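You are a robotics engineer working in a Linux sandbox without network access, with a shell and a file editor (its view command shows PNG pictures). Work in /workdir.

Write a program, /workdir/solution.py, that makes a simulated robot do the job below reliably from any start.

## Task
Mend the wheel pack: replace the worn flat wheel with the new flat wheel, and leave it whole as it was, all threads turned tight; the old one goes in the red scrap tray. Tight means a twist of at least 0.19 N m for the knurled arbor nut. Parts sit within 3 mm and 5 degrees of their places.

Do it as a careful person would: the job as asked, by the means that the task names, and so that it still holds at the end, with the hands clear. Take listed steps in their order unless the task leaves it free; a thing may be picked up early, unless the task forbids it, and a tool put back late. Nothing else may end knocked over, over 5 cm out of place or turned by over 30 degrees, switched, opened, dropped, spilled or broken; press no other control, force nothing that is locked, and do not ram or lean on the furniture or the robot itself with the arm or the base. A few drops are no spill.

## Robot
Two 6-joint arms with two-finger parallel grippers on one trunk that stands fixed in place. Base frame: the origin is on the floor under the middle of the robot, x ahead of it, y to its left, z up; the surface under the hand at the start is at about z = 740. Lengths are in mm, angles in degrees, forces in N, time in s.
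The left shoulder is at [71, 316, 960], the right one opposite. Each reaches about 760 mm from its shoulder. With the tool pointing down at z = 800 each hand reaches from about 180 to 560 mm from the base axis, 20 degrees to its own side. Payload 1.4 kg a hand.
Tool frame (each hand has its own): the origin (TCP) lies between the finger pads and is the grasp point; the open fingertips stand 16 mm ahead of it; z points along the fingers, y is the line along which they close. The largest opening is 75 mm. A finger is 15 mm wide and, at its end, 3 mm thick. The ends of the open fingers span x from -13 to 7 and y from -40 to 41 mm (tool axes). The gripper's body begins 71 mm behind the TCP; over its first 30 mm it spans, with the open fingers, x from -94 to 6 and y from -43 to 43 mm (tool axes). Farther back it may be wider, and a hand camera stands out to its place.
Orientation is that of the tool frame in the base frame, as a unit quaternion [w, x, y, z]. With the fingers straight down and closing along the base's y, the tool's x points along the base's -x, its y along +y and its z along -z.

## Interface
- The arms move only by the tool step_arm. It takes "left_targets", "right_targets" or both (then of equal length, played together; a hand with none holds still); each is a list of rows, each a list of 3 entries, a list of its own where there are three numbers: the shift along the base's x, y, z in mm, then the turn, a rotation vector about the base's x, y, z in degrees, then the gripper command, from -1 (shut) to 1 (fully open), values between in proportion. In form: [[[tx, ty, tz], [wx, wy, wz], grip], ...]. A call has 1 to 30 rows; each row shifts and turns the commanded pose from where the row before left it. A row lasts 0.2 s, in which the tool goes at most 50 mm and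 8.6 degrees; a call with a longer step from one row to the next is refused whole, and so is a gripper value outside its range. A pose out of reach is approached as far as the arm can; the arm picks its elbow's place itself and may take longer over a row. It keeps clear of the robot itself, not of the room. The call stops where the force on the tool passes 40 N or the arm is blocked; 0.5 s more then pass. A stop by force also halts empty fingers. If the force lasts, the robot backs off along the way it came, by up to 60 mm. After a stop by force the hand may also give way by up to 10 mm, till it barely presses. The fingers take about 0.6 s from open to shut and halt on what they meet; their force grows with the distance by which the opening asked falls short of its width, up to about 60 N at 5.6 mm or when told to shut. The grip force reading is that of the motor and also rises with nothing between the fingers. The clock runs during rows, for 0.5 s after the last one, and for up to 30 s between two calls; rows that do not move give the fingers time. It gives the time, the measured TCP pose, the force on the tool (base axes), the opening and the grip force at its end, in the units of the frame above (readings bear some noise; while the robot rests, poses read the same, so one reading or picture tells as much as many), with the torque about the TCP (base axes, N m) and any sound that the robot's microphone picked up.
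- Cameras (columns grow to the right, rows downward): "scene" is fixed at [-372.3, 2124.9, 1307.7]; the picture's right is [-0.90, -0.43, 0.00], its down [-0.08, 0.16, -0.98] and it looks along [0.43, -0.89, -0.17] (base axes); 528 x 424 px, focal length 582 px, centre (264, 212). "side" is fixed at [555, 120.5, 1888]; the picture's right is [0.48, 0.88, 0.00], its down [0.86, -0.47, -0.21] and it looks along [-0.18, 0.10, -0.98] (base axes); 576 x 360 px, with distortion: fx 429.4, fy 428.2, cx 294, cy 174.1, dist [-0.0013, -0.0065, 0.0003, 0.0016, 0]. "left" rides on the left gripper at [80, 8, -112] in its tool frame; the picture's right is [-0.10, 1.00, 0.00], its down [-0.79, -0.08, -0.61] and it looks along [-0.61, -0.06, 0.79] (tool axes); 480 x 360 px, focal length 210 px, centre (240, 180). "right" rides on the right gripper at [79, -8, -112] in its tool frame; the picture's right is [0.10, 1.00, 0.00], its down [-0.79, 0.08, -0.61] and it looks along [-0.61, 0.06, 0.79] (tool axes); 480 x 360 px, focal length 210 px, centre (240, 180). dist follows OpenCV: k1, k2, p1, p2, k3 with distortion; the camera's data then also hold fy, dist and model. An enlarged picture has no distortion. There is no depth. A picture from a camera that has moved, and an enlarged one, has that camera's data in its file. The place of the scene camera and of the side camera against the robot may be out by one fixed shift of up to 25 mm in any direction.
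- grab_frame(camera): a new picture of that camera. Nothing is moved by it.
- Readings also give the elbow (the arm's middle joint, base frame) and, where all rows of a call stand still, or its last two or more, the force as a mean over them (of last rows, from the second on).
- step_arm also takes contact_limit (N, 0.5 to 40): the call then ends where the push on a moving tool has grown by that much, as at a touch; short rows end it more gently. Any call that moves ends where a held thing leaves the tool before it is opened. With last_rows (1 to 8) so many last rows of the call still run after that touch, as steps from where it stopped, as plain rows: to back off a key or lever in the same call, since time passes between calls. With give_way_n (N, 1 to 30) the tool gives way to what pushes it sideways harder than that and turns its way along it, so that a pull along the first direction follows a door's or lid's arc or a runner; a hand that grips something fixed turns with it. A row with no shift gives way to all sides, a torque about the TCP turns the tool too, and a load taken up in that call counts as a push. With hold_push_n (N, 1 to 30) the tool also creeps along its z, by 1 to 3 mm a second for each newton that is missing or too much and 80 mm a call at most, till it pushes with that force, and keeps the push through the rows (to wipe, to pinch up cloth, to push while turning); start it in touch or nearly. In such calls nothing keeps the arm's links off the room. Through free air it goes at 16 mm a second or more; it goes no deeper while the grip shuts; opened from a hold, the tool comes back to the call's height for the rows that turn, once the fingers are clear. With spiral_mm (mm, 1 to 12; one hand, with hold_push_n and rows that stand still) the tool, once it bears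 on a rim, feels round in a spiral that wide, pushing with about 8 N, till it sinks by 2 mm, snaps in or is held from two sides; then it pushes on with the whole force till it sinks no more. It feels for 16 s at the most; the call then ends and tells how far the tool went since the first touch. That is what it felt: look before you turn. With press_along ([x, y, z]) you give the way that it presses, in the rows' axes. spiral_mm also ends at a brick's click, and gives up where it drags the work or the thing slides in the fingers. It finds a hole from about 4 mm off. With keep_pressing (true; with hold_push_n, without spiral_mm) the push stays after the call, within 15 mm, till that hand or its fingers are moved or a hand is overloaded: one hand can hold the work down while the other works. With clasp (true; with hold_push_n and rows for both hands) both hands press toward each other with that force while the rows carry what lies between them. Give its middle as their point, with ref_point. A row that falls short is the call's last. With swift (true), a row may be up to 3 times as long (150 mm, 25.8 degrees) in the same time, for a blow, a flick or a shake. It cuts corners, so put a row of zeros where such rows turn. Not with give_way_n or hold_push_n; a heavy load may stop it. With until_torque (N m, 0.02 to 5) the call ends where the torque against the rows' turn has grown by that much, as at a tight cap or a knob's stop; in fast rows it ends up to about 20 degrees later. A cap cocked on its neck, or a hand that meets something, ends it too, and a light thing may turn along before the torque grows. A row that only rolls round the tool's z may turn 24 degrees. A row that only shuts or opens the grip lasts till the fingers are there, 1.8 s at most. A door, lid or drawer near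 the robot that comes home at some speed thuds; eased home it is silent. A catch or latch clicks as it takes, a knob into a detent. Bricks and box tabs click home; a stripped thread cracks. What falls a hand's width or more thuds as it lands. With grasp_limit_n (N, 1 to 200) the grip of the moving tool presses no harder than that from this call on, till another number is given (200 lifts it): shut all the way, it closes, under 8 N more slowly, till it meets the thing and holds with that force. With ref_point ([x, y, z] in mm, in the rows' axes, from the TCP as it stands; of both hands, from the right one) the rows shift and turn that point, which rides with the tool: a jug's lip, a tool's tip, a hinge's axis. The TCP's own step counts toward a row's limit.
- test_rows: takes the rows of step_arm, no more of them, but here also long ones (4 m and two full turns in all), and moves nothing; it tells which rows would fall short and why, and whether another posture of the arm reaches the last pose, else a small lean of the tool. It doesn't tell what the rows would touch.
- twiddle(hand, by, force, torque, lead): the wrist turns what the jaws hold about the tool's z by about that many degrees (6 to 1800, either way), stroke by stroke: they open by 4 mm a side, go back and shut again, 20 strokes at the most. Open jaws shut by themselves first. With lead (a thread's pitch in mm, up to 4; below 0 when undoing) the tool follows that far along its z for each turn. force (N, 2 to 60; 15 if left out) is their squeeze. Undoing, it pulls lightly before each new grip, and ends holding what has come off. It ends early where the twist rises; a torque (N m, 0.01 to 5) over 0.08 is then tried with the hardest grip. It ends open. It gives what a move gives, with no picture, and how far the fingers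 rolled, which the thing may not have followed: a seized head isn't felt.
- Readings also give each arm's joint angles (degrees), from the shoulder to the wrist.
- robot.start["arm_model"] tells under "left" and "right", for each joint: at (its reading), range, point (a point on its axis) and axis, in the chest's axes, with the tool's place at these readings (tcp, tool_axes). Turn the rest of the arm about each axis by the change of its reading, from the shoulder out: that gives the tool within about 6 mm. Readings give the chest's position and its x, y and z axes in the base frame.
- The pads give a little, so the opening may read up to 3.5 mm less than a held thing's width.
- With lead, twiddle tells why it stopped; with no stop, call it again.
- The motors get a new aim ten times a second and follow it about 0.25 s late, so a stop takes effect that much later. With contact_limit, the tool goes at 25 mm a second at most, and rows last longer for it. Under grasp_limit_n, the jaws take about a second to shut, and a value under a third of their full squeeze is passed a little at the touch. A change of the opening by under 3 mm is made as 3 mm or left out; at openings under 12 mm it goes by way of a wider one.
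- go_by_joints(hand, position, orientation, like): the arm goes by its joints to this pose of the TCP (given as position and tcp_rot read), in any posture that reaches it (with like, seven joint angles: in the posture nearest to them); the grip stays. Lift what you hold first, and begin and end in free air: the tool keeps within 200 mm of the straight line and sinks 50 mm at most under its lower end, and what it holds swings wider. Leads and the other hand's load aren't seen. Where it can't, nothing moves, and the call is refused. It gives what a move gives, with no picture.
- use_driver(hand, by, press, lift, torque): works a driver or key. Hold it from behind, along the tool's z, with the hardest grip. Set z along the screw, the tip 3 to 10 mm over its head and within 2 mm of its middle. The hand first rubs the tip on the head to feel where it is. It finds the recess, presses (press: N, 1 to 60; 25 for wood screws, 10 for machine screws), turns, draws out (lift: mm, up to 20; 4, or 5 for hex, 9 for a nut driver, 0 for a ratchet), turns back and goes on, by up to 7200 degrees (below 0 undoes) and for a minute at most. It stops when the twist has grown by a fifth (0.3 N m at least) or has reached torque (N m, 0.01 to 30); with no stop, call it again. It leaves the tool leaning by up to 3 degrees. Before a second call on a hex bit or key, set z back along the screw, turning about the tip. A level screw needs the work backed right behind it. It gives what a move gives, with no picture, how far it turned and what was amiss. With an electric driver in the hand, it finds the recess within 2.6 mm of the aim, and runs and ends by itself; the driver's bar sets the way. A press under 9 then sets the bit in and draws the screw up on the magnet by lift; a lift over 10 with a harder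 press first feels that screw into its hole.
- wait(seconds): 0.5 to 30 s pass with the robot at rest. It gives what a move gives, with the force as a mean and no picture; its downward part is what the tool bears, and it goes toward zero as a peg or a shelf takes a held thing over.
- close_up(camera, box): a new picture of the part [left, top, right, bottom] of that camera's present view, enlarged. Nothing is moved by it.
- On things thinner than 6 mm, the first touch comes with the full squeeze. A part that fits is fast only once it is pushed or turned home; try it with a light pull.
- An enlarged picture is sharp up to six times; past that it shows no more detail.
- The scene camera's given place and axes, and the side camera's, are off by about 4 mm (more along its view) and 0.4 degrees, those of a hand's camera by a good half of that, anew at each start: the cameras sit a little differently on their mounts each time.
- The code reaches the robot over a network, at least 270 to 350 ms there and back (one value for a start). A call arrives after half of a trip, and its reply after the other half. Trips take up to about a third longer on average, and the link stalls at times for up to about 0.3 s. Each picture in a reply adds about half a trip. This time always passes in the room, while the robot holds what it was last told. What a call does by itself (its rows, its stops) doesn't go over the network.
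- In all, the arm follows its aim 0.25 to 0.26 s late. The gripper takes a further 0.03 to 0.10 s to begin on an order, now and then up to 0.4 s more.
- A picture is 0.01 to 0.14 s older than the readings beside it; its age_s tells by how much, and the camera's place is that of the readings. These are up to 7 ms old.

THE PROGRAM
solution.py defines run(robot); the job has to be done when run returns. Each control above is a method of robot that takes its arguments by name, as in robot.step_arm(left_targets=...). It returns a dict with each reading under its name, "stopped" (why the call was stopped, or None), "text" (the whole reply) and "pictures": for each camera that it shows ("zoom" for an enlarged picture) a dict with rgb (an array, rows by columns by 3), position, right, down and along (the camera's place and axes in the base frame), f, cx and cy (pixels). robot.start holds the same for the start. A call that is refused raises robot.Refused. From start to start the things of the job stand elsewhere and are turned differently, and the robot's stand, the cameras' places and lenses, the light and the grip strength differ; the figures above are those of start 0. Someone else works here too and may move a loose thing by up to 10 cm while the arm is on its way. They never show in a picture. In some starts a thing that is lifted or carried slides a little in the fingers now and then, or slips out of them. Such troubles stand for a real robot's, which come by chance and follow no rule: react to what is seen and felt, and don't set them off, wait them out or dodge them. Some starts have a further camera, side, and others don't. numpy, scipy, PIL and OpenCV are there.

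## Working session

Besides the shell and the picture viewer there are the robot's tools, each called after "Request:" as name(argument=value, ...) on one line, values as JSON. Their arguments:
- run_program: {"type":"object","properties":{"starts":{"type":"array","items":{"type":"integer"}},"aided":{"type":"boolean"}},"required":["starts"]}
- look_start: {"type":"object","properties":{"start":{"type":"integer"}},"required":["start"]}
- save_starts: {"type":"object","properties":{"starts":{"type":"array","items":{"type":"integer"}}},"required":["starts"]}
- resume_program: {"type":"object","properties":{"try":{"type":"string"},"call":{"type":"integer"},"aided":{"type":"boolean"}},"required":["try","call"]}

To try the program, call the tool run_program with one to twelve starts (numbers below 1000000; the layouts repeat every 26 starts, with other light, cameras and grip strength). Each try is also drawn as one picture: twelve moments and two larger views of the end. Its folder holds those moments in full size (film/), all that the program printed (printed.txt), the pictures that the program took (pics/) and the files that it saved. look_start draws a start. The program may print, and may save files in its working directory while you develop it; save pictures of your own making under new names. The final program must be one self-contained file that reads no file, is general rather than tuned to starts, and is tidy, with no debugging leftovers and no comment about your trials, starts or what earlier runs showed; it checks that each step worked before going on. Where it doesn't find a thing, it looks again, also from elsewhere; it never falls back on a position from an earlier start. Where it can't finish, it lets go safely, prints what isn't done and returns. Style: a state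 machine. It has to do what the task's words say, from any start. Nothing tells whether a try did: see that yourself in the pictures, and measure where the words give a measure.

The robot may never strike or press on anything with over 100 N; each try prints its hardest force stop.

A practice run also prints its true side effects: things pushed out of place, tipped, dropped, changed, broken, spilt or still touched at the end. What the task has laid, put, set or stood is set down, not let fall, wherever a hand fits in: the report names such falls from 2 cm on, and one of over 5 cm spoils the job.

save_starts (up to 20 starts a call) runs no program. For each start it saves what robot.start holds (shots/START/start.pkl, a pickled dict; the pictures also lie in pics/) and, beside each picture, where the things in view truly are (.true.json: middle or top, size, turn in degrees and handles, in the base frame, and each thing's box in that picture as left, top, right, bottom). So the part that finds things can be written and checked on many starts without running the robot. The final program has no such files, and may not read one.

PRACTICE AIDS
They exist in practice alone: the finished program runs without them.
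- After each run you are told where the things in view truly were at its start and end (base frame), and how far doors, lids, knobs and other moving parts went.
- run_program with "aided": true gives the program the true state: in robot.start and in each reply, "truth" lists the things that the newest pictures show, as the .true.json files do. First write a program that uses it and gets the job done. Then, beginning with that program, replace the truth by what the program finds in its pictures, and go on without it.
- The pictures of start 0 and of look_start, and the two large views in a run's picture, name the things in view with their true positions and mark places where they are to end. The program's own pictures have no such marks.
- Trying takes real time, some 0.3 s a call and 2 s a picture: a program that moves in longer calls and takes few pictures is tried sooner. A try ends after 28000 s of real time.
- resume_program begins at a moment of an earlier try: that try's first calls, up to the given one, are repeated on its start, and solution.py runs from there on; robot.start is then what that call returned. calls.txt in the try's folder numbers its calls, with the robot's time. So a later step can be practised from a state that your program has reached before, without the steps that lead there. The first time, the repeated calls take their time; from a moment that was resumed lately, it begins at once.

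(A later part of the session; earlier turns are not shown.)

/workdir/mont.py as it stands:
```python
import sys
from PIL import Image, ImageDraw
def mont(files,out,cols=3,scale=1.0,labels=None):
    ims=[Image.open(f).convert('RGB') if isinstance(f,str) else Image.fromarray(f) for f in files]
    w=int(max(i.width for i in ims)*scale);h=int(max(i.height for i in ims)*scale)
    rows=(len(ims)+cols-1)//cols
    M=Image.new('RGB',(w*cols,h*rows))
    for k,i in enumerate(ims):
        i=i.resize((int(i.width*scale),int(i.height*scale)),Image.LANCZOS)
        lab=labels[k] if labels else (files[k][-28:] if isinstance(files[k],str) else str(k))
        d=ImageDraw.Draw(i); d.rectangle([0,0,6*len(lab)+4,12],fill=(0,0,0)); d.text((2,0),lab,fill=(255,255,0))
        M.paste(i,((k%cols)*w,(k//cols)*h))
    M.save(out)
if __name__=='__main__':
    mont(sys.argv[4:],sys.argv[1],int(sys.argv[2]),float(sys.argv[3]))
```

View /workdir/v/side_a.png

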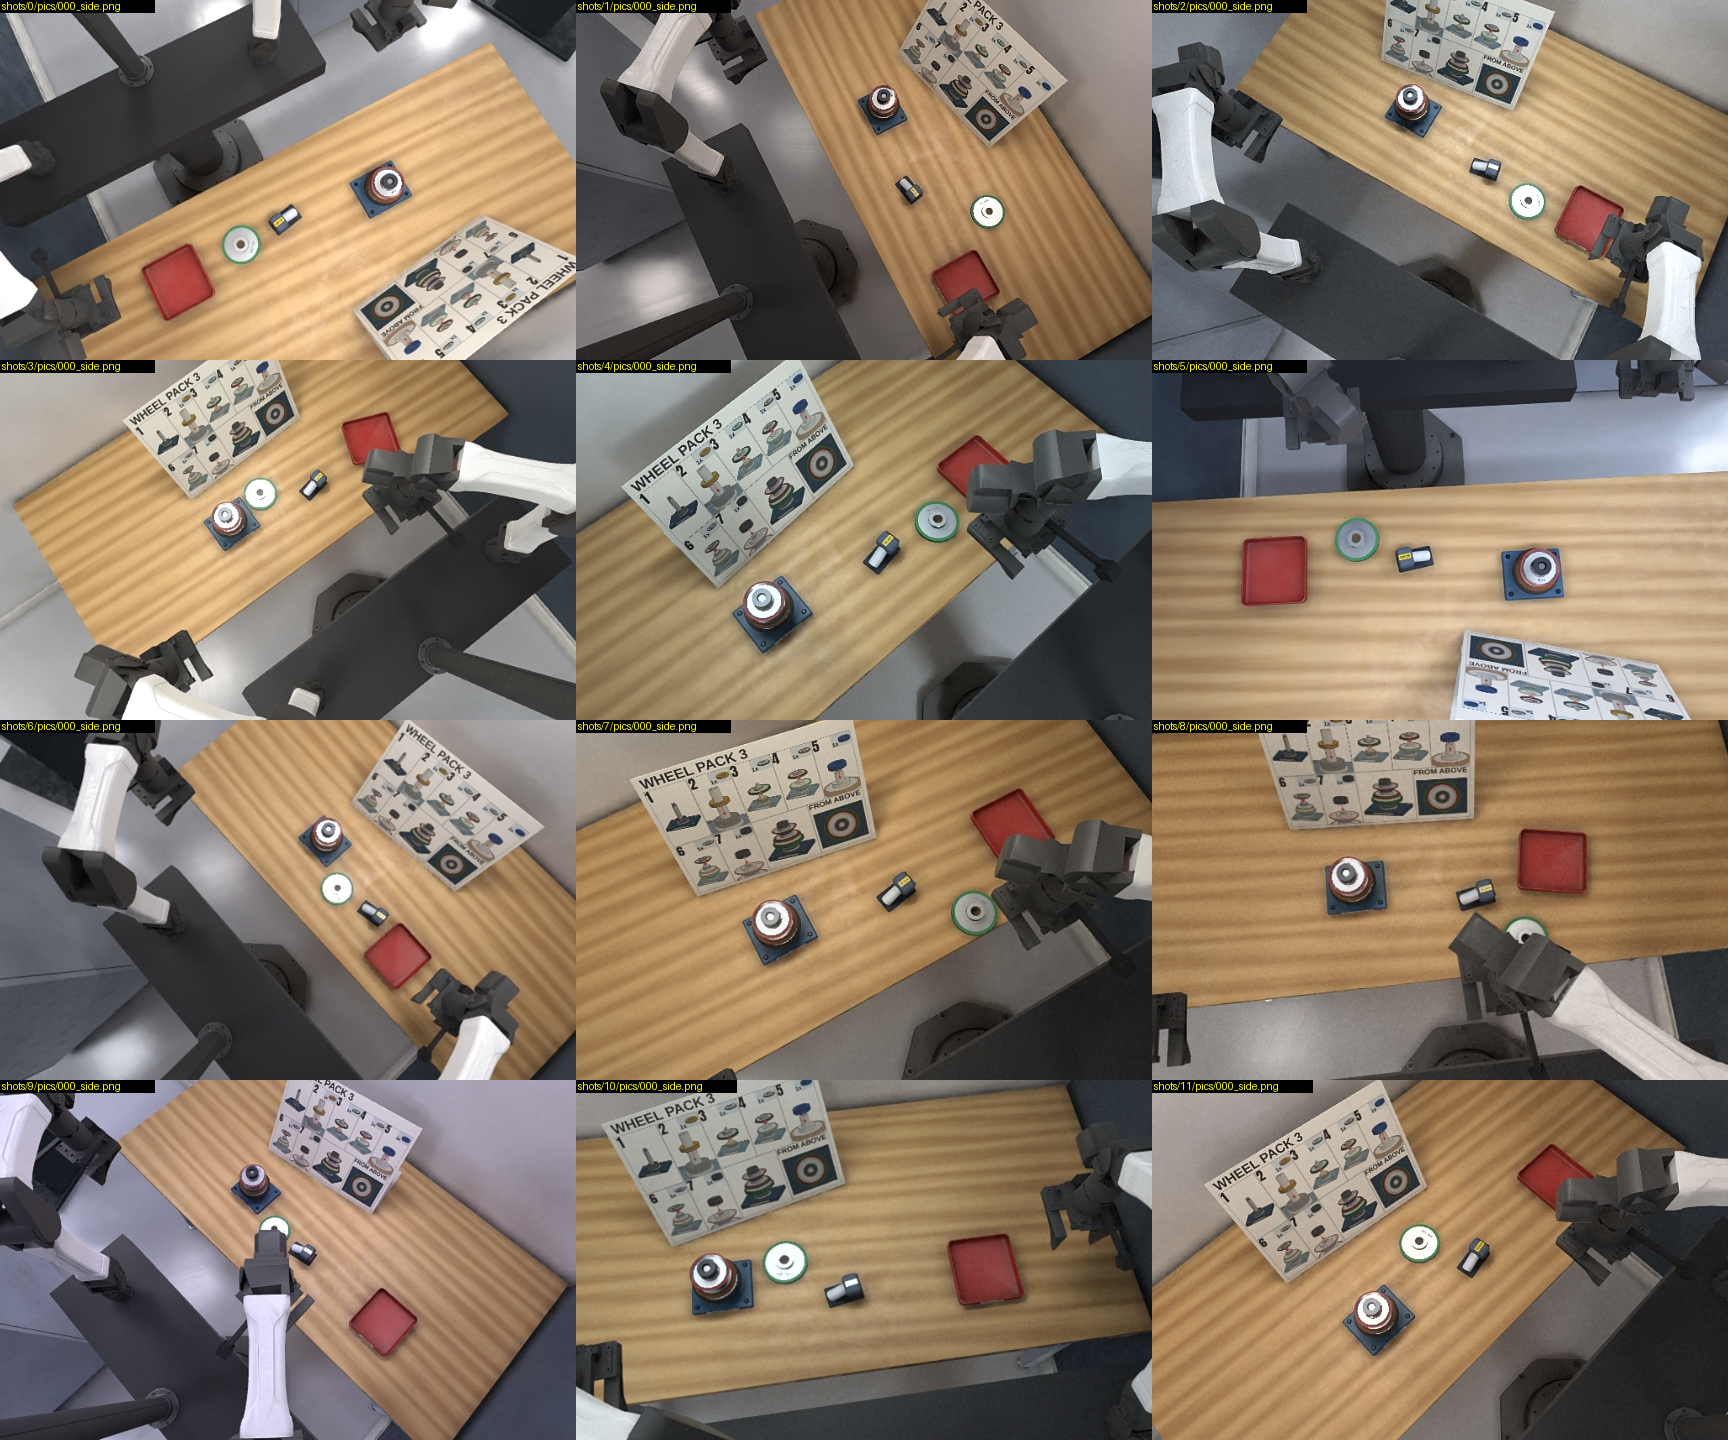

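View /workdir/v/scene_a.png

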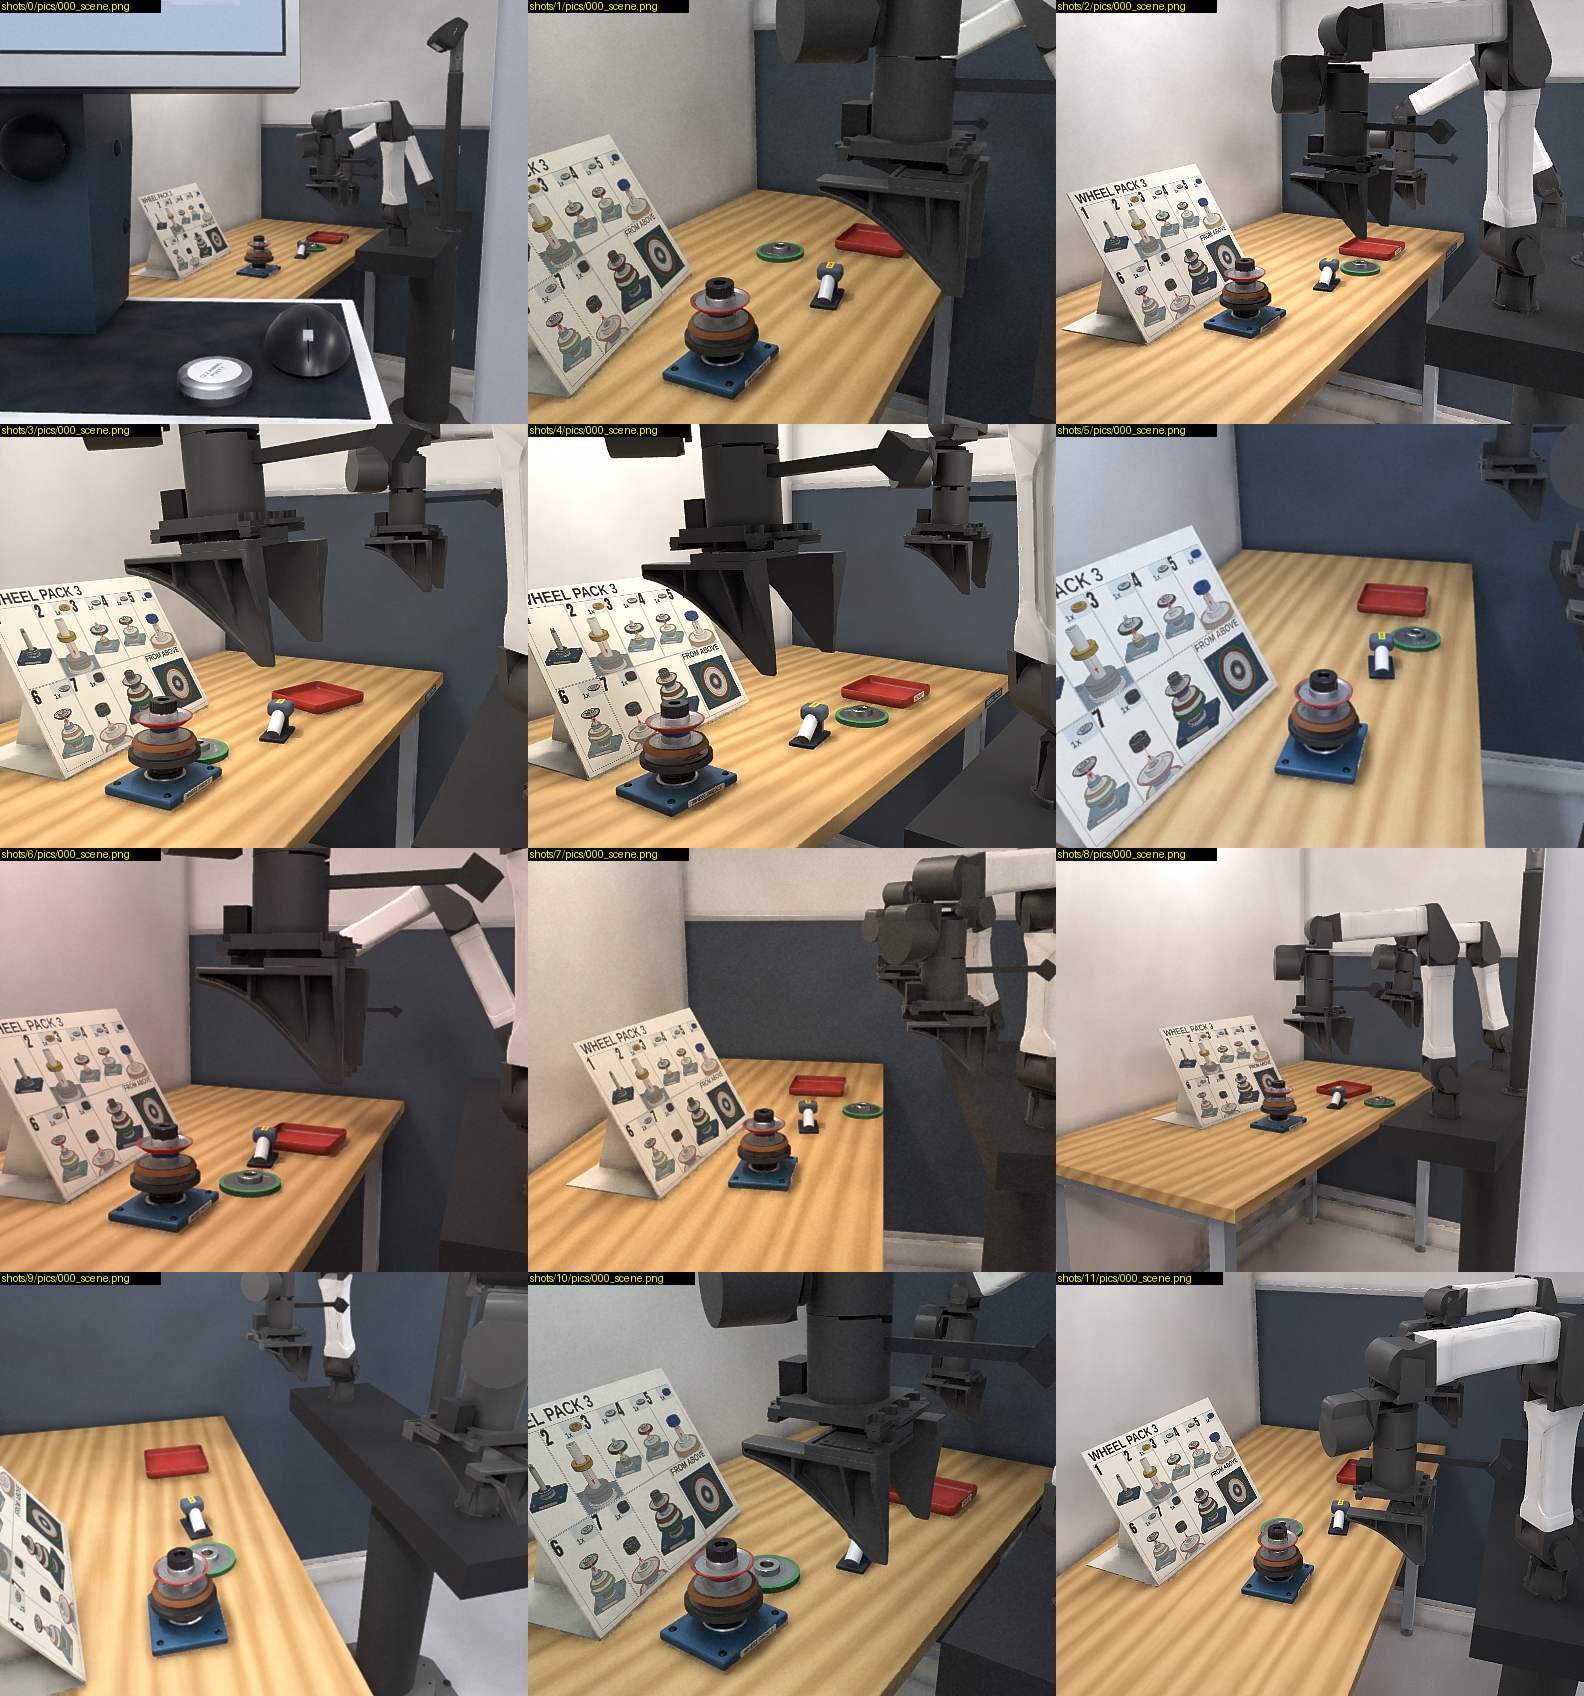

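```bash
cd /workdir; cat > solution.py <<'E'
import numpy as np
def proj(p,X):
    d=np.array(X,float)-p['position']
    z=d@p['along']
    return np.array([p['cx']+p['f']*(d@p['right'])/z,p['cy']+p['f']*(d@p['down'])/z]),z
def run(robot):
    s=robot.start
    print([a for a in dir(robot) if not a.startswith('_')])
    print(s.get('truth'))
    def cu(cam,X,r):
        p=s['pictures'][cam]
        uv,z=proj(p,X); h=r*p['f']/z
        o=robot.close_up(camera=cam,box=[int(uv[0]-h*1.25),int(uv[1]-h),int(uv[0]+h*1.25),int(uv[1]+h)])
        print(o['text'], {k:(v.shape if k=='rgb' else v) for k,v in o['pictures']['zoom'].items()}, list(o))
    cu('scene',[553,315,805],80)
    cu('scene',[484,-94,750],70)
    cu('side',[553,315,820],90)
    cu('side',[484,-94,750],70)
    cu('side',[760,300,850],130)
    cu('side',[760,150,850],130)
    cu('scene',[740,300,850],100)
    cu('scene',[740,130,850],120)
E
```

```text
(no output)
```

Request:
run_program(starts=[4], aided=true)

```text
start 4: the program crashed; ended at 3 s after 7 calls; force stops 0; side effects: none; picture: runs/003_start4/film.png
truly, at the start (base frame, mm): new flat wheel middle [484.0, -94.0, 750.0], turned -114.0 degrees; bevel wheel middle [553.0, 315.0, 814.0], turned -90.0 degrees; thick spacer middle [553.0, 315.0, 828.0], turned -90.0 degrees; dish wheel middle [553.0, 315.0, 841.0], turned -90.0 degrees; knurled arbor nut middle [553.0, 315.0, 857.0], turned -90.0 degrees; worn flat wheel middle [553.0, 315.0, 794.0], turned -90.0 degrees; red scrap tray top [513.0, -255.0, 744.0], turned -90.0 degrees; desk code reader middle [503.0, 55.0, 769.0], turned -80.0 degrees; red scrap tray middle [513.0, -255.0, 751.0], turned -90.0 degrees
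truly, at the end (base frame, mm): new flat wheel middle [484.0, -94.0, 750.0], turned -114.0 degrees; bevel wheel middle [553.0, 315.0, 814.0], turned -90.0 degrees; thick spacer middle [553.0, 315.0, 828.0], turned -90.0 degrees; dish wheel middle [553.0, 315.0, 841.0], turned -90.0 degrees; knurled arbor nut middle [553.0, 315.0, 857.0], turned -90.0 degrees; worn flat wheel middle [553.0, 315.0, 794.0], turned -90.0 degrees; red scrap tray top [513.0, -255.0, 744.0], turned -90.0 degrees; desk code reader middle [503.0, 55.0, 769.0], turned -80.0 degrees; red scrap tray middle [513.0, -255.0, 751.0], turned -90.0 degrees
.5651, -0.8027, -0.1906]), 'f': 3337.4, 'cx': -119.9, 'cy': -286.5, 'age_s': 0.111, 'rgb': (424, 528, 3)} ['stopped', 'text', '5.73 times; it has an f, cx and cy of its own', 'truth', 'pictures']
3.97 times; it has an f, cx and cy of its own {'position': array([ 221. ,  331.4, 1788.5]), 'right': array([-0.6511, -0.759 ,  0.    ]), 'down': array([-0.6963,  0.5972, -0.3982]), 'along': array([ 0.3022, -0.2592, -0.9173]), 'f': 1976.6, 'cx': 695.1, 'cy': -107.0, 'age_s': 0.082, 'rgb': (358, 576, 3)} ['stopped', 'text', '3.97 times; it has an f, cx and cy of its own', 'truth', 'pictures']
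5.86 times; it has an f, cx and cy of its own {'position': array([ 221. ,  331.4, 1788.5]), 'right': array([-0.6511, -0.759 ,  0.    ]), 'down': array([-0.6963,  0.5972, -0.3982]), 'along': array([ 0.3022, -0.2592, -0.9173]), 'f': 2921.4, 'cx': -95.7, 'cy': 241.3, 'age_s': 0.084, 'rgb': (358, 576, 3)} ['stopped', 'text', '5.86 times; it has an f, cx and cy of its own', 'truth', 'pictures']
2.83 times; it has an f, cx and cy of its own {'position': array([ 221. ,  331.4, 1788.5]), 'right': array([-0.6511, -0.759 ,  0.    ]), 'down': array([-0.6963,  0.5972, -0.3982]), 'along': array([ 0.3022, -0.2592, -0.9173]), 'f': 1410.2, 'cx': 737.6, 'cy': 207.9, 'age_s': 0.087, 'rgb': (358, 576, 3)} ['stopped', 'text', '2.83 times; it has an f, cx and cy of its own', 'truth', 'pictures']
2.95 times; it has an f, cx and cy of its own {'position': array([ 221. ,  331.4, 1788.5]), 'right': array([-0.6511, -0.759 ,  0.    ]), 'down': array([-0.6963,  0.5972, -0.3982]), 'along': array([ 0.3022, -0.2592, -0.9173]), 'f': 1469.8, 'cx': 582.0, 'cy': 332.0, 'age_s': 0.08, 'rgb': (358, 576, 3)} ['stopped', 'text', '2.95 times; it has an f, cx and cy of its own', 'truth', 'pictures']
Traceback (most recent call last):
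  File "solution.py", line 21, in run
    cu('scene',[740,300,850],100)
    ~~^^^^^^^^^^^^^^^^^^^^^^^^^^^
  File "solution.py", line 13, in cu
    o=robot.close_up(camera=cam,box=[int(uv[0]-h*1.25),int(uv[1]-h),int(uv[0]+h*1.25),int(uv[1]+h)])
Refused: -14 is not a number from 0 to 528
```

```bash
cd /workdir; ls runs/003_start4 runs/003_start4/pics; head -c 2500 runs/003_start4/printed.txt; python3 mont.py v/a.png 3 1.1 runs/003_start4/pics/*zoom*.png
```

```text
runs/003_start4:
calls.txt
film
film.png
pics
printed.txt
solution.py

runs/003_start4/pics:
000_left.json
000_left.png
000_right.json
000_right.png
000_scene.json
000_scene.png
000_side.json
000_side.png
001_zoom.json
001_zoom.png
002_zoom.json
002_zoom.png
003_zoom.json
003_zoom.png
004_zoom.json
004_zoom.png
005_zoom.json
005_zoom.png
006_zoom.json
006_zoom.png
['Refused', 'start']
[{'name': 'new flat wheel', 'centre': [484.0, -94.0, 750.0], 'size': [100.0, 100.0, 21.0], 'yaw': -114.0, 'tilt': 0, 'foot_top_z': [740.0, 761.0]}, {'name': 'bevel wheel', 'centre': [553.0, 315.0, 814.0], 'size': [90.0, 90.0, 18.0], 'yaw': -90.0, 'tilt': 0, 'foot_top_z': [805.0, 823.0]}, {'name': 'thick spacer', 'centre': [553.0, 315.0, 828.0], 'size': [40.0, 40.0, 10.0], 'yaw': -90.0, 'tilt': 0, 'foot_top_z': [823.0, 833.0]}, {'name': 'dish wheel', 'centre': [553.0, 315.0, 841.0], 'size': [80.0, 80.0, 16.0], 'yaw': -90.0, 'tilt': 0, 'foot_top_z': [833.0, 849.0]}, {'name': 'knurled arbor nut', 'centre': [553.0, 315.0, 857.0], 'size': [38.0, 38.0, 16.0], 'yaw': -90.0, 'tilt': 0, 'foot_top_z': [849.0, 865.0]}, {'name': 'worn flat wheel', 'centre': [553.0, 315.0, 794.0], 'size': [100.0, 100.0, 21.0], 'yaw': -90.0, 'tilt': 0, 'foot_top_z': [784.0, 805.0]}, {'name': 'red scrap tray', 'top': [513.0, -255.0, 744.0], 'size': [132.0, 142.0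], 'yaw': -90.0}, {'name': 'desk code reader', 'centre': [503.0, 55.0, 769.0], 'size': [80.0, 46.0, 58.0], 'yaw': -80.0, 'tilt': 0, 'foot_top_z': [740.0, 798.0]}, {'name': 'red scrap tray', 'centre': [513.0, -255.0, 751.0], 'size': [140.0, 150.0, 22.0], 'yaw': -90.0, 'tilt': 0, 'foot_top_z': [740.0, 762.0]}]
3.62 times; it has an f, cx and cy of its own {'position': array([ -15. ,  836.1, 1121.1]), 'right': array([-0.8177, -0.5757,  0.    ]), 'down': array([-0.1097,  0.1559, -0.9817]), 'along': array([ 0.5651, -0.8027, -0.1906]), 'f': 2106.4, 'cx': 698.0, 'cy': -225.6, 'age_s': 0.072, 'rgb': (424, 528, 3)} ['stopped', 'text', '3.62 times; it has an f, cx and cy of its own', 'truth', 'pictures']
5.73 times; it has an f, cx and cy of its own {'position': array([ -15. ,  836.1, 1121.1]), 'right': array([-0.8177, -0.5757,  0.    ]), 'down': array([-0.1097,  0.1559, -0.9817]), 'along': array([ 0.5651, -0.8027, -0.1906]), 'f': 3337.4, 'cx': -119.9, 'cy': -286.5, 'age_s': 0.111, 'rgb': (424, 528, 3)} ['stopped', 'text', '5.73 times; it has an f, cx and cy of its own', 'truth', 'pictures']
3.97 times; it has an f, cx and cy of its own {'position': array([ 221. ,  331.4, 1788.5]), 'right': array([-0.6511, -0.759 ,  0.    ]), 'down': array([-0.6963,  0.5972, -0.3982]), 'along': array([ 0.3022, -0.2592, -0.9173]), 'f': 1976.6, 'cx': 695.1, 'cy': -107.0, 'age_s': 0.082, 'rgb': (358, 576, 3)} ['stopped', 'text', '3.97 times; it has an f, cx and cy of its own', 'truth', 'pictures']
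5.86 times; it has an f, cx and cy of its 
```

View /workdir/v/a.png

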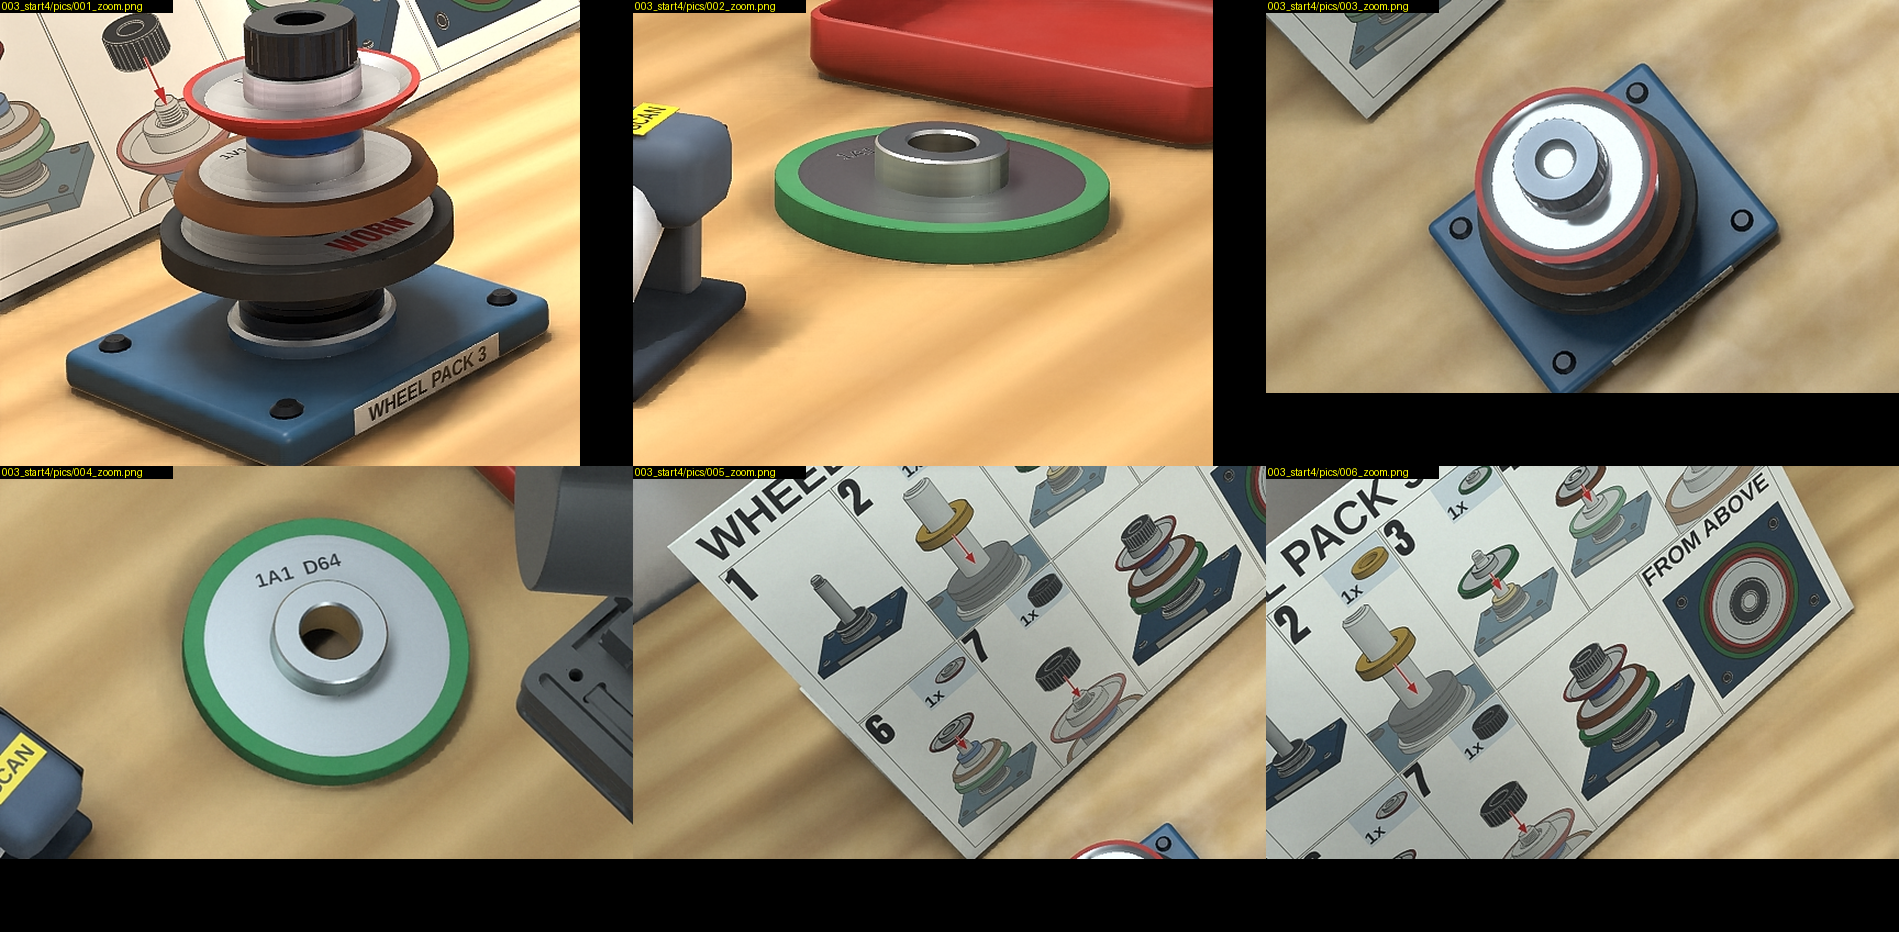

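```bash
cd /workdir; cat > kin.py <<'E'
import numpy as np, pickle
from scipy.spatial.transform import Rotation as Rot
def rv(v): return Rot.from_rotvec(np.radians(v)).as_matrix()
DOWN=np.diag([-1.,1,-1])
class Kin:
    def __init__(s,m,chest):
        s.at=np.array(m['at']);s.rng=np.array(m['range']);s.pt=np.array(m['point'])+chest;s.ax=np.array(m['axis'])
        s.tcp=np.array(m['tcp'])+chest;s.R=np.array(m['tool_axes']).T
        s.idx=[0,1,3,4,5,6]
    def fk(s,q,jac=False):
        R=np.eye(3);t=np.zeros(3);A=[];P=[]
        for i in s.idx:
            a=s.ax[i]/np.linalg.norm(s.ax[i]);A.append(R@a);P.append(R@s.pt[i]+t)
            Q=rv(a*(q[i]-s.at[i]));t=R@(s.pt[i]-Q@s.pt[i])+t;R=R@Q
        p=R@s.tcp+t
        if jac:
            return p,R@s.R,np.array([np.r_[np.cross(a,p-o),a] for a,o in zip(A,P)]).T,P
        return p,R@s.R
    def ik(s,p,R,q0):
        q=np.array(q0,float)
        for it in range(80):
            p1,R1,J,_=s.fk(q,True)
            e=np.r_[p-p1,Rot.from_matrix(R@R1.T).as_rotvec()*200];J=J.copy();J[3:]*=200
            if np.linalg.norm(e)<.05:break
            d=np.degrees(np.linalg.solve(J.T@J+25*np.eye(6),J.T@e));d*=min(1,20/np.abs(d).max())
            q[s.idx]+=d;q=np.clip(q,s.rng[:,0],s.rng[:,1])
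        return q,np.linalg.norm(e)
def ori(yaw,tilt): return rv([0,0,yaw])@rv([0,-tilt,0])@DOWN
if __name__=='__main__':
    d=pickle.load(open('shots/0/start.pkl','rb'))
    K=Kin(d['arm_model']['left'],np.array(d['chest position']))
    np.set_printoptions(precision=1,suppress=True,linewidth=200)
    for e in (150,160,166,170,175):
        P=K.fk([0,30,0,e,0,90,0],True)[3];print(e,np.linalg.norm(P[3]-P[1]))
    for P in ([553,215,865],[553,215,905],[553,315,865],[453,415,865],[453,415,920]):
      for tilt in (0,10,20,30):
        print(P,tilt,end=': ')
        for yaw in range(-135,136,15):
            q,e=K.ik(np.array(P,float),ori(yaw,tilt),[0,40,0,100,50,90,0])
            print(f'{yaw}:{q[3]:.0f}/{q[4]:.0f}' if e<.5 else '-',end=' ')
        print()
E
python3 kin.py
```

```text
150 192.60284346247474
160 150.22303008062136
166 124.26250205201802
170 106.78982673344568
175 84.8243249993633
[553, 215, 865] 0: - -120:51/74 -105:43/78 -90:31/84 - - - - - - - - - - 75:35/82 90:46/77 105:53/73 - - 
[553, 215, 865] 10: - -120:40/83 -105:40/81 -90:39/78 -75:39/76 -60:39/74 -45:39/73 -30:38/71 -15:38/71 0:38/71 15:38/72 30:39/73 45:39/75 60:39/77 75:40/79 90:40/82 105:40/84 - - 
[553, 215, 865] 20: - - -105:34/85 -90:45/75 -75:53/66 -60:58/59 -45:62/53 -30:65/50 -15:66/48 0:66/48 15:64/50 30:61/55 45:57/61 60:50/69 75:42/78 - - - - 
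[553, 215, 865] 30: - - - -90:48/73 -75:62/58 -60:72/46 -45:78/37 -30:83/31 -15:85/29 0:84/29 15:82/33 30:77/40 45:69/50 60:58/62 75:43/78 - - - - 
[553, 215, 905] 0: - -120:41/84 - - - - - - - - - - - - - 90:32/88 105:43/83 - - 
[553, 215, 905] 10: - - - - - - - - - - - - - - - - - - - 
[553, 215, 905] 20: - - - -90:30/87 -75:42/76 -60:49/68 -45:54/62 -30:57/58 -15:59/56 0:58/57 15:56/59 30:53/64 45:47/70 60:39/79 - - - - - 
[553, 215, 905] 30: - - - -90:36/83 -75:54/67 -60:65/54 -45:72/45 -30:77/39 -15:79/37 0:78/37 15:76/41 30:70/48 45:62/58 60:50/71 - - - - - 
[553, 315, 865] 0: - -120:60/70 -105:54/73 -90:46/77 -75:36/81 - - - - - - - - - 75:33/83 90:44/78 105:52/74 120:59/71 - 
[553, 315, 865] 10: - - -105:46/80 -90:46/78 -75:45/75 -60:45/73 -45:45/71 -30:45/69 -15:45/68 0:45/68 15:45/68 30:45/69 45:45/70 60:45/72 75:45/74 90:46/77 105:46/79 120:46/82 - 
[553, 315, 865] 20: - - - -90:44/80 -75:52/71 -60:58/62 -45:63/56 -30:67/51 -15:69/48 0:70/46 15:69/47 30:67/50 45:64/54 60:59/61 75:53/69 90:46/77 105:36/87 - - 
[553, 315, 865] 30: - - - -90:40/84 -75:56/67 -60:68/54 -45:76/43 -30:82/35 -15:86/30 0:87/28 15:86/29 30:83/33 45:78/40 60:70/51 75:59/64 90:44/79 - - - 
[453, 415, 865] 0: - - -105:94/57 -90:90/58 -75:86/60 -60:82/61 -45:78/63 -30:74/64 -15:72/65 0:70/66 15:69/66 30:70/66 45:71/65 60:74/64 75:77/63 90:81/61 105:85/60 120:89/58 135:93/57 
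[453, 415, 865] 10: - - - -90:86/63 -75:86/60 -60:86/58 -45:86/55 -30:86/53 -15:85/52 0:85/51 15:85/50 30:85/51 45:85/51 60:86/53 75:86/55 90:86/57 105:86/60 120:86/62 135:86/65 
[453, 415, 865] 20: - - - -90:81/69 -75:85/62 -60:89/55 -45:92/48 -30:95/43 -15:98/39 0:99/36 15:100/35 30:99/35 45:98/38 60:96/42 75:93/47 90:90/54 105:86/61 120:82/67 - 
[453, 415, 865] 30: - - - -90:75/76 -75:83/65 -60:91/53 -45:98/42 -30:104/32 -15:109/25 0:112/21 15:113/19 30:112/20 45:109/24 60:105/31 75:100/40 90:93/51 105:85/63 120:77/74 - 
[453, 415, 920] 0: - - -105:85/68 -90:81/69 -75:77/71 -60:73/72 -45:69/74 -30:65/76 -15:61/77 0:59/78 15:58/78 30:59/78 45:61/77 60:64/76 75:68/74 90:72/73 105:76/71 120:81/70 135:85/68 
[453, 415, 920] 10: - - - -90:77/74 -75:77/72 -60:77/69 -45:77/67 -30:76/65 -15:76/63 0:76/62 15:76/62 30:76/62 45:76/63 60:76/64 75:77/66 90:77/69 105:77/71 120:77/74 135:77/76 
[453, 415, 920] 20: - - - -90:72/80 -75:76/73 -60:80/66 -45:84/60 -30:87/54 -15:89/50 0:91/47 15:91/46 30:91/47 45:90/49 60:87/53 75:84/59 90:81/65 105:77/72 120:72/79 - 
[453, 415, 920] 30: - - - -90:65/87 -75:74/76 -60:83/65 -45:90/54 -30:96/44 -15:101/37 0:104/33 15:105/31 30:104/32 45:102/36 60:97/43 75:91/52 90:84/63 105:76/74 120:67/85 - 
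```

```bash
cd /workdir; cat > solution.py <<'E'
import numpy as np, pickle, time
from scipy.spatial.transform import Rotation as Rot
np.set_printoptions(precision=1,suppress=True,linewidth=200)
def rv(v): return Rot.from_rotvec(np.radians(v)).as_matrix()
def vr(R): return np.degrees(Rot.from_matrix(R).as_rotvec())
DOWN=np.diag([-1.,1,-1])
def ori(yaw,tilt): return rv([0,0,yaw])@rv([0,-tilt,0])@DOWN
def proj(p,X):
    d=np.array(X,float)-p['position']
    z=d@p['along']
    return np.array([p['cx']+p['f']*(d@p['right'])/z,p['cy']+p['f']*(d@p['down'])/z]),z
def run(robot):
    s=robot.start
    def pose(o): 
        w,x,y,z=o['left_tcp_rot']
        return np.array(o['left_position']),Rot.from_quat([x,y,z,w]).as_matrix()
    C=list(pose(s))
    def go(p,R,g=1,step=30,extra=0):
        p=np.array(p,float);d=p-C[0];w=vr(R@C[1].T)
        n=int(max(1,np.ceil(np.linalg.norm(d)/step),np.ceil(np.linalg.norm(w)/8)))
        t=time.time()
        o=robot.step_arm(left_targets=[[list(d/n),list(w/n),g]]*n+[[[0,0,0],[0,0,0],g]]*extra)
        C[:]=p,R
        a,b=pose(o)
        print('go',p,'t',o['time'],'err',a-p,vr(b@R.T),'F',o['left_contact_force'],o['left_torque'],o['stopped'],o['left_grip_width'],o['left_finger_force'],list(o['pictures']),round(time.time()-t,1))
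        return o
    def cu(cam,X,r):
        p=s['pictures'][cam]
        uv,z=proj(p,X); h=r*p['f']/z
        H,W=p['rgb'].shape[:2]
        o=robot.close_up(camera=cam,box=[max(0,int(uv[0]-h*1.25)),max(0,int(uv[1]-h)),min(W,int(uv[0]+h*1.25)),min(H,int(uv[1]+h))])
    o=go([400,315,1000],ori(0,10)); print(o['text'])
    t=time.time();o=robot.grab_frame(camera='left');print(time.time()-t,o['text'],list(o))
    go([500,315,940],ori(0,25))
    robot.grab_frame(camera='left')
    go([553,315,915],ori(0,25))
    robot.grab_frame(camera='left')
    robot.close_up(camera='left',box=[120,40,360,220])
    cu('scene',[540,315,900],110)
    for k in range(6): go([553+k*.5+.5,315,915],ori(0,25))
    for k in range(8): go([556-k-1,315,915],ori(0,25))
    for k in range(6): go([548,315+k+1,915],ori(0,25))
    for k in range(8): go([548,321-2*k-2,915],ori(0,25))
    for k in range(8): go([548,305,915+2*k+2],ori(0,25))
    for k in range(8): go([548,305,931-2*k-2],ori(0,25))
    go([553,315,915],ori(0,25),0.05,extra=3)
    robot.close_up(camera='left',box=[160,100,320,220])
    cu('scene',[553,315,900],50)
    go([553,315,915],ori(0,25),-1,extra=3)
    robot.close_up(camera='left',box=[160,100,320,220])
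    cu('scene',[553,315,900],50)
    go([553,315,915],ori(50,25))
    robot.close_up(camera='left',box=[120,20,360,200])
    cu('scene',[553,315,900],50)
    cu('scene',[540,315,920],130)
    go([553,315,915],ori(-45,25))
    robot.close_up(camera='left',box=[120,20,360,200])
    cu('scene',[553,315,900],50)
E
```

```text
(no output)
```

Request:
run_program(starts=[4], aided=true)

```text
start 4: the program ran to its end; ended at 68 s after 65 calls; force stops 0; side effects: none; picture: runs/004_start4/film.png
truly, at the start (base frame, mm): new flat wheel middle [484.0, -94.0, 750.0], turned -114.0 degrees; bevel wheel middle [553.0, 315.0, 814.0], turned -90.0 degrees; thick spacer middle [553.0, 315.0, 828.0], turned -90.0 degrees; dish wheel middle [553.0, 315.0, 841.0], turned -90.0 degrees; knurled arbor nut middle [553.0, 315.0, 857.0], turned -90.0 degrees; worn flat wheel middle [553.0, 315.0, 794.0], turned -90.0 degrees; red scrap tray top [513.0, -255.0, 744.0], turned -90.0 degrees; desk code reader middle [503.0, 55.0, 769.0], turned -80.0 degrees; red scrap tray middle [513.0, -255.0, 751.0], turned -90.0 degrees
truly, at the end (base frame, mm): new flat wheel middle [484.0, -94.0, 750.0], turned -114.0 degrees; bevel wheel middle [553.0, 315.0, 814.0], turned -90.0 degrees; thick spacer middle [553.0, 315.0, 828.0], turned -90.0 degrees; dish wheel middle [553.0, 315.0, 841.0], turned -90.0 degrees; knurled arbor nut middle [553.0, 315.0, 857.0], turned -90.0 degrees; worn flat wheel middle [553.0, 315.0, 794.0], turned -90.0 degrees; red scrap tray top [513.0, -255.0, 744.0], turned -90.0 degrees; wheel pack leaflet middle [792.0, 173.0, 873.0], turned -84.0 degrees; desk code reader middle [503.0, 55.0, 769.0], turned -80.0 degrees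; red scrap tray middle [513.0, -255.0, 751.0], turned -90.0 degrees
548. 305. 917.] t 38.5 err [ 0.1  0.1 -1.4] [-0.3 -0.1 -0.3] F [-1.1, 1.5, -0.9] [0.0, -0.04, -0.03] None 74.9 0.0 [] 1.2
go [548. 305. 919.] t 39.6 err [ 1.3 -0.3  1.1] [-0.3 -0.3 -0.3] F [2.8, -0.7, -0.1] [-0.01, 0.02, -0.02] None 74.9 0.0 [] 0.8
go [548. 305. 921.] t 40.7 err [ 1.5 -0.5  0.4] [-0.3 -0.2 -0.3] F [-5.4, 0.3, -0.8] [-0.02, -0.04, -0.03] None 74.9 0.0 [] 0.8
go [548. 305. 923.] t 41.7 err [ 0.9  0.3 -0.2] [-0.3 -0.2 -0.2] F [3.9, -0.2, 0.4] [-0.04, -0.01, -0.05] None 74.9 0.0 [] 0.7
go [548. 305. 925.] t 42.8 err [ 0.7  0.8 -0.2] [-0.3 -0.1 -0.2] F [-1.3, -0.4, -1.3] [-0.02, -0.04, -0.01] None 74.9 0.1 [] 0.8
go [548. 305. 927.] t 43.9 err [1.1 0.7 0. ] [-0.3 -0.1 -0.2] F [-3.1, 0.6, -1.9] [0.01, -0.05, -0.06] None 74.9 0.0 [] 1.2
go [548. 305. 929.] t 44.9 err [0.9 0.4 0.4] [-0.3 -0.1 -0.2] F [-3.6, 0.4, -1.5] [-0.04, 0.01, 0.0] None 74.9 0.1 [] 0.7
go [548. 305. 931.] t 46.0 err [0.9 0.1 1.1] [-0.3 -0.2 -0.2] F [9.3, 0.5, 0.8] [-0.02, -0.01, -0.07] None 74.9 0.0 [] 0.7
go [548. 305. 929.] t 47.0 err [0.2 0.6 0. ] [-0.3  0.  -0.2] F [2.8, 0.2, 0.5] [-0.05, 0.03, -0.01] None 74.9 0.1 [] 0.7
go [548. 305. 927.] t 48.1 err [-1.   0.7  0.3] [-0.3  0.2 -0.2] F [5.9, 1.0, 1.5] [-0.01, 0.08, 0.0] None 74.9 0.0 [] 0.7
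go [548. 305. 925.] t 49.1 err [-0.6  0.6  0.6] [-0.3  0.  -0.2] F [8.1, -0.5, 1.5] [-0.03, 0.09, 0.01] None 74.9 0.0 [] 1.2
go [548. 305. 923.] t 50.3 err [-0.4  0.2  1.3] [-0.3  0.  -0.2] F [2.3, 0.7, 2.2] [-0.04, 0.03, -0.03] None 74.9 0.0 [] 0.7
go [548. 305. 921.] t 51.3 err [-0.5 -0.3  0.1] [-0.3  0.  -0.3] F [2.7, 0.3, 1.5] [-0.02, 0.09, -0.06] None 74.9 0.1 [] 0.7
go [548. 305. 919.] t 52.4 err [ 0.  -0.4  1.8] [-0.3 -0.1 -0.2] F [1.4, -0.4, 1.4] [-0.02, 0.01, -0.05] None 74.9 0.1 [] 0.7
go [548. 305. 917.] t 53.4 err [-1.2 -0.1  0.1] [-0.3  0.2 -0.2] F [3.6, -0.3, 0.5] [-0.02, 0.01, -0.03] None 74.9 0.0 [] 0.7
go [548. 305. 915.] t 54.5 err [-1.3  0.5  0.5] [-0.3  0.2 -0.2] F [3.7, 0.4, 0.9] [-0.03, 0.0, 0.03] None 74.9 0.1 [] 1.2
go [553. 315. 915.] t 56.2 err [-0.5 -0.4  0.8] [ 0.  -0.2  0. ] F [-4.9, 0.1, -1.0] [0.03, -0.03, 0.02] None 38.9 0.1 [] 1.1
go [553. 315. 915.] t 59.0 err [-0.5 -0.5  1. ] [ 0.  -0.3  0. ] F [-0.3, -1.0, 0.4] [-0.02, 0.04, 0.02] None 0.0 40.1 [] 1.2
go [553. 315. 915.] t 62.1 err [0.4 0.7 0.9] [-0.3 -0.2 -0.2] F [-7.8, -0.2, -3.3] [0.08, -0.07, 0.01] None 74.9 0.0 [] 1.6
go [553. 315. 915.] t 67.0 err [-0.4 -0.2  0.1] [ 0.1 -0.2  0.1] F [-7.1, -1.7, -1.5] [0.06, -0.07, 0.11] None 74.9 0.1 [] 2.1
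```

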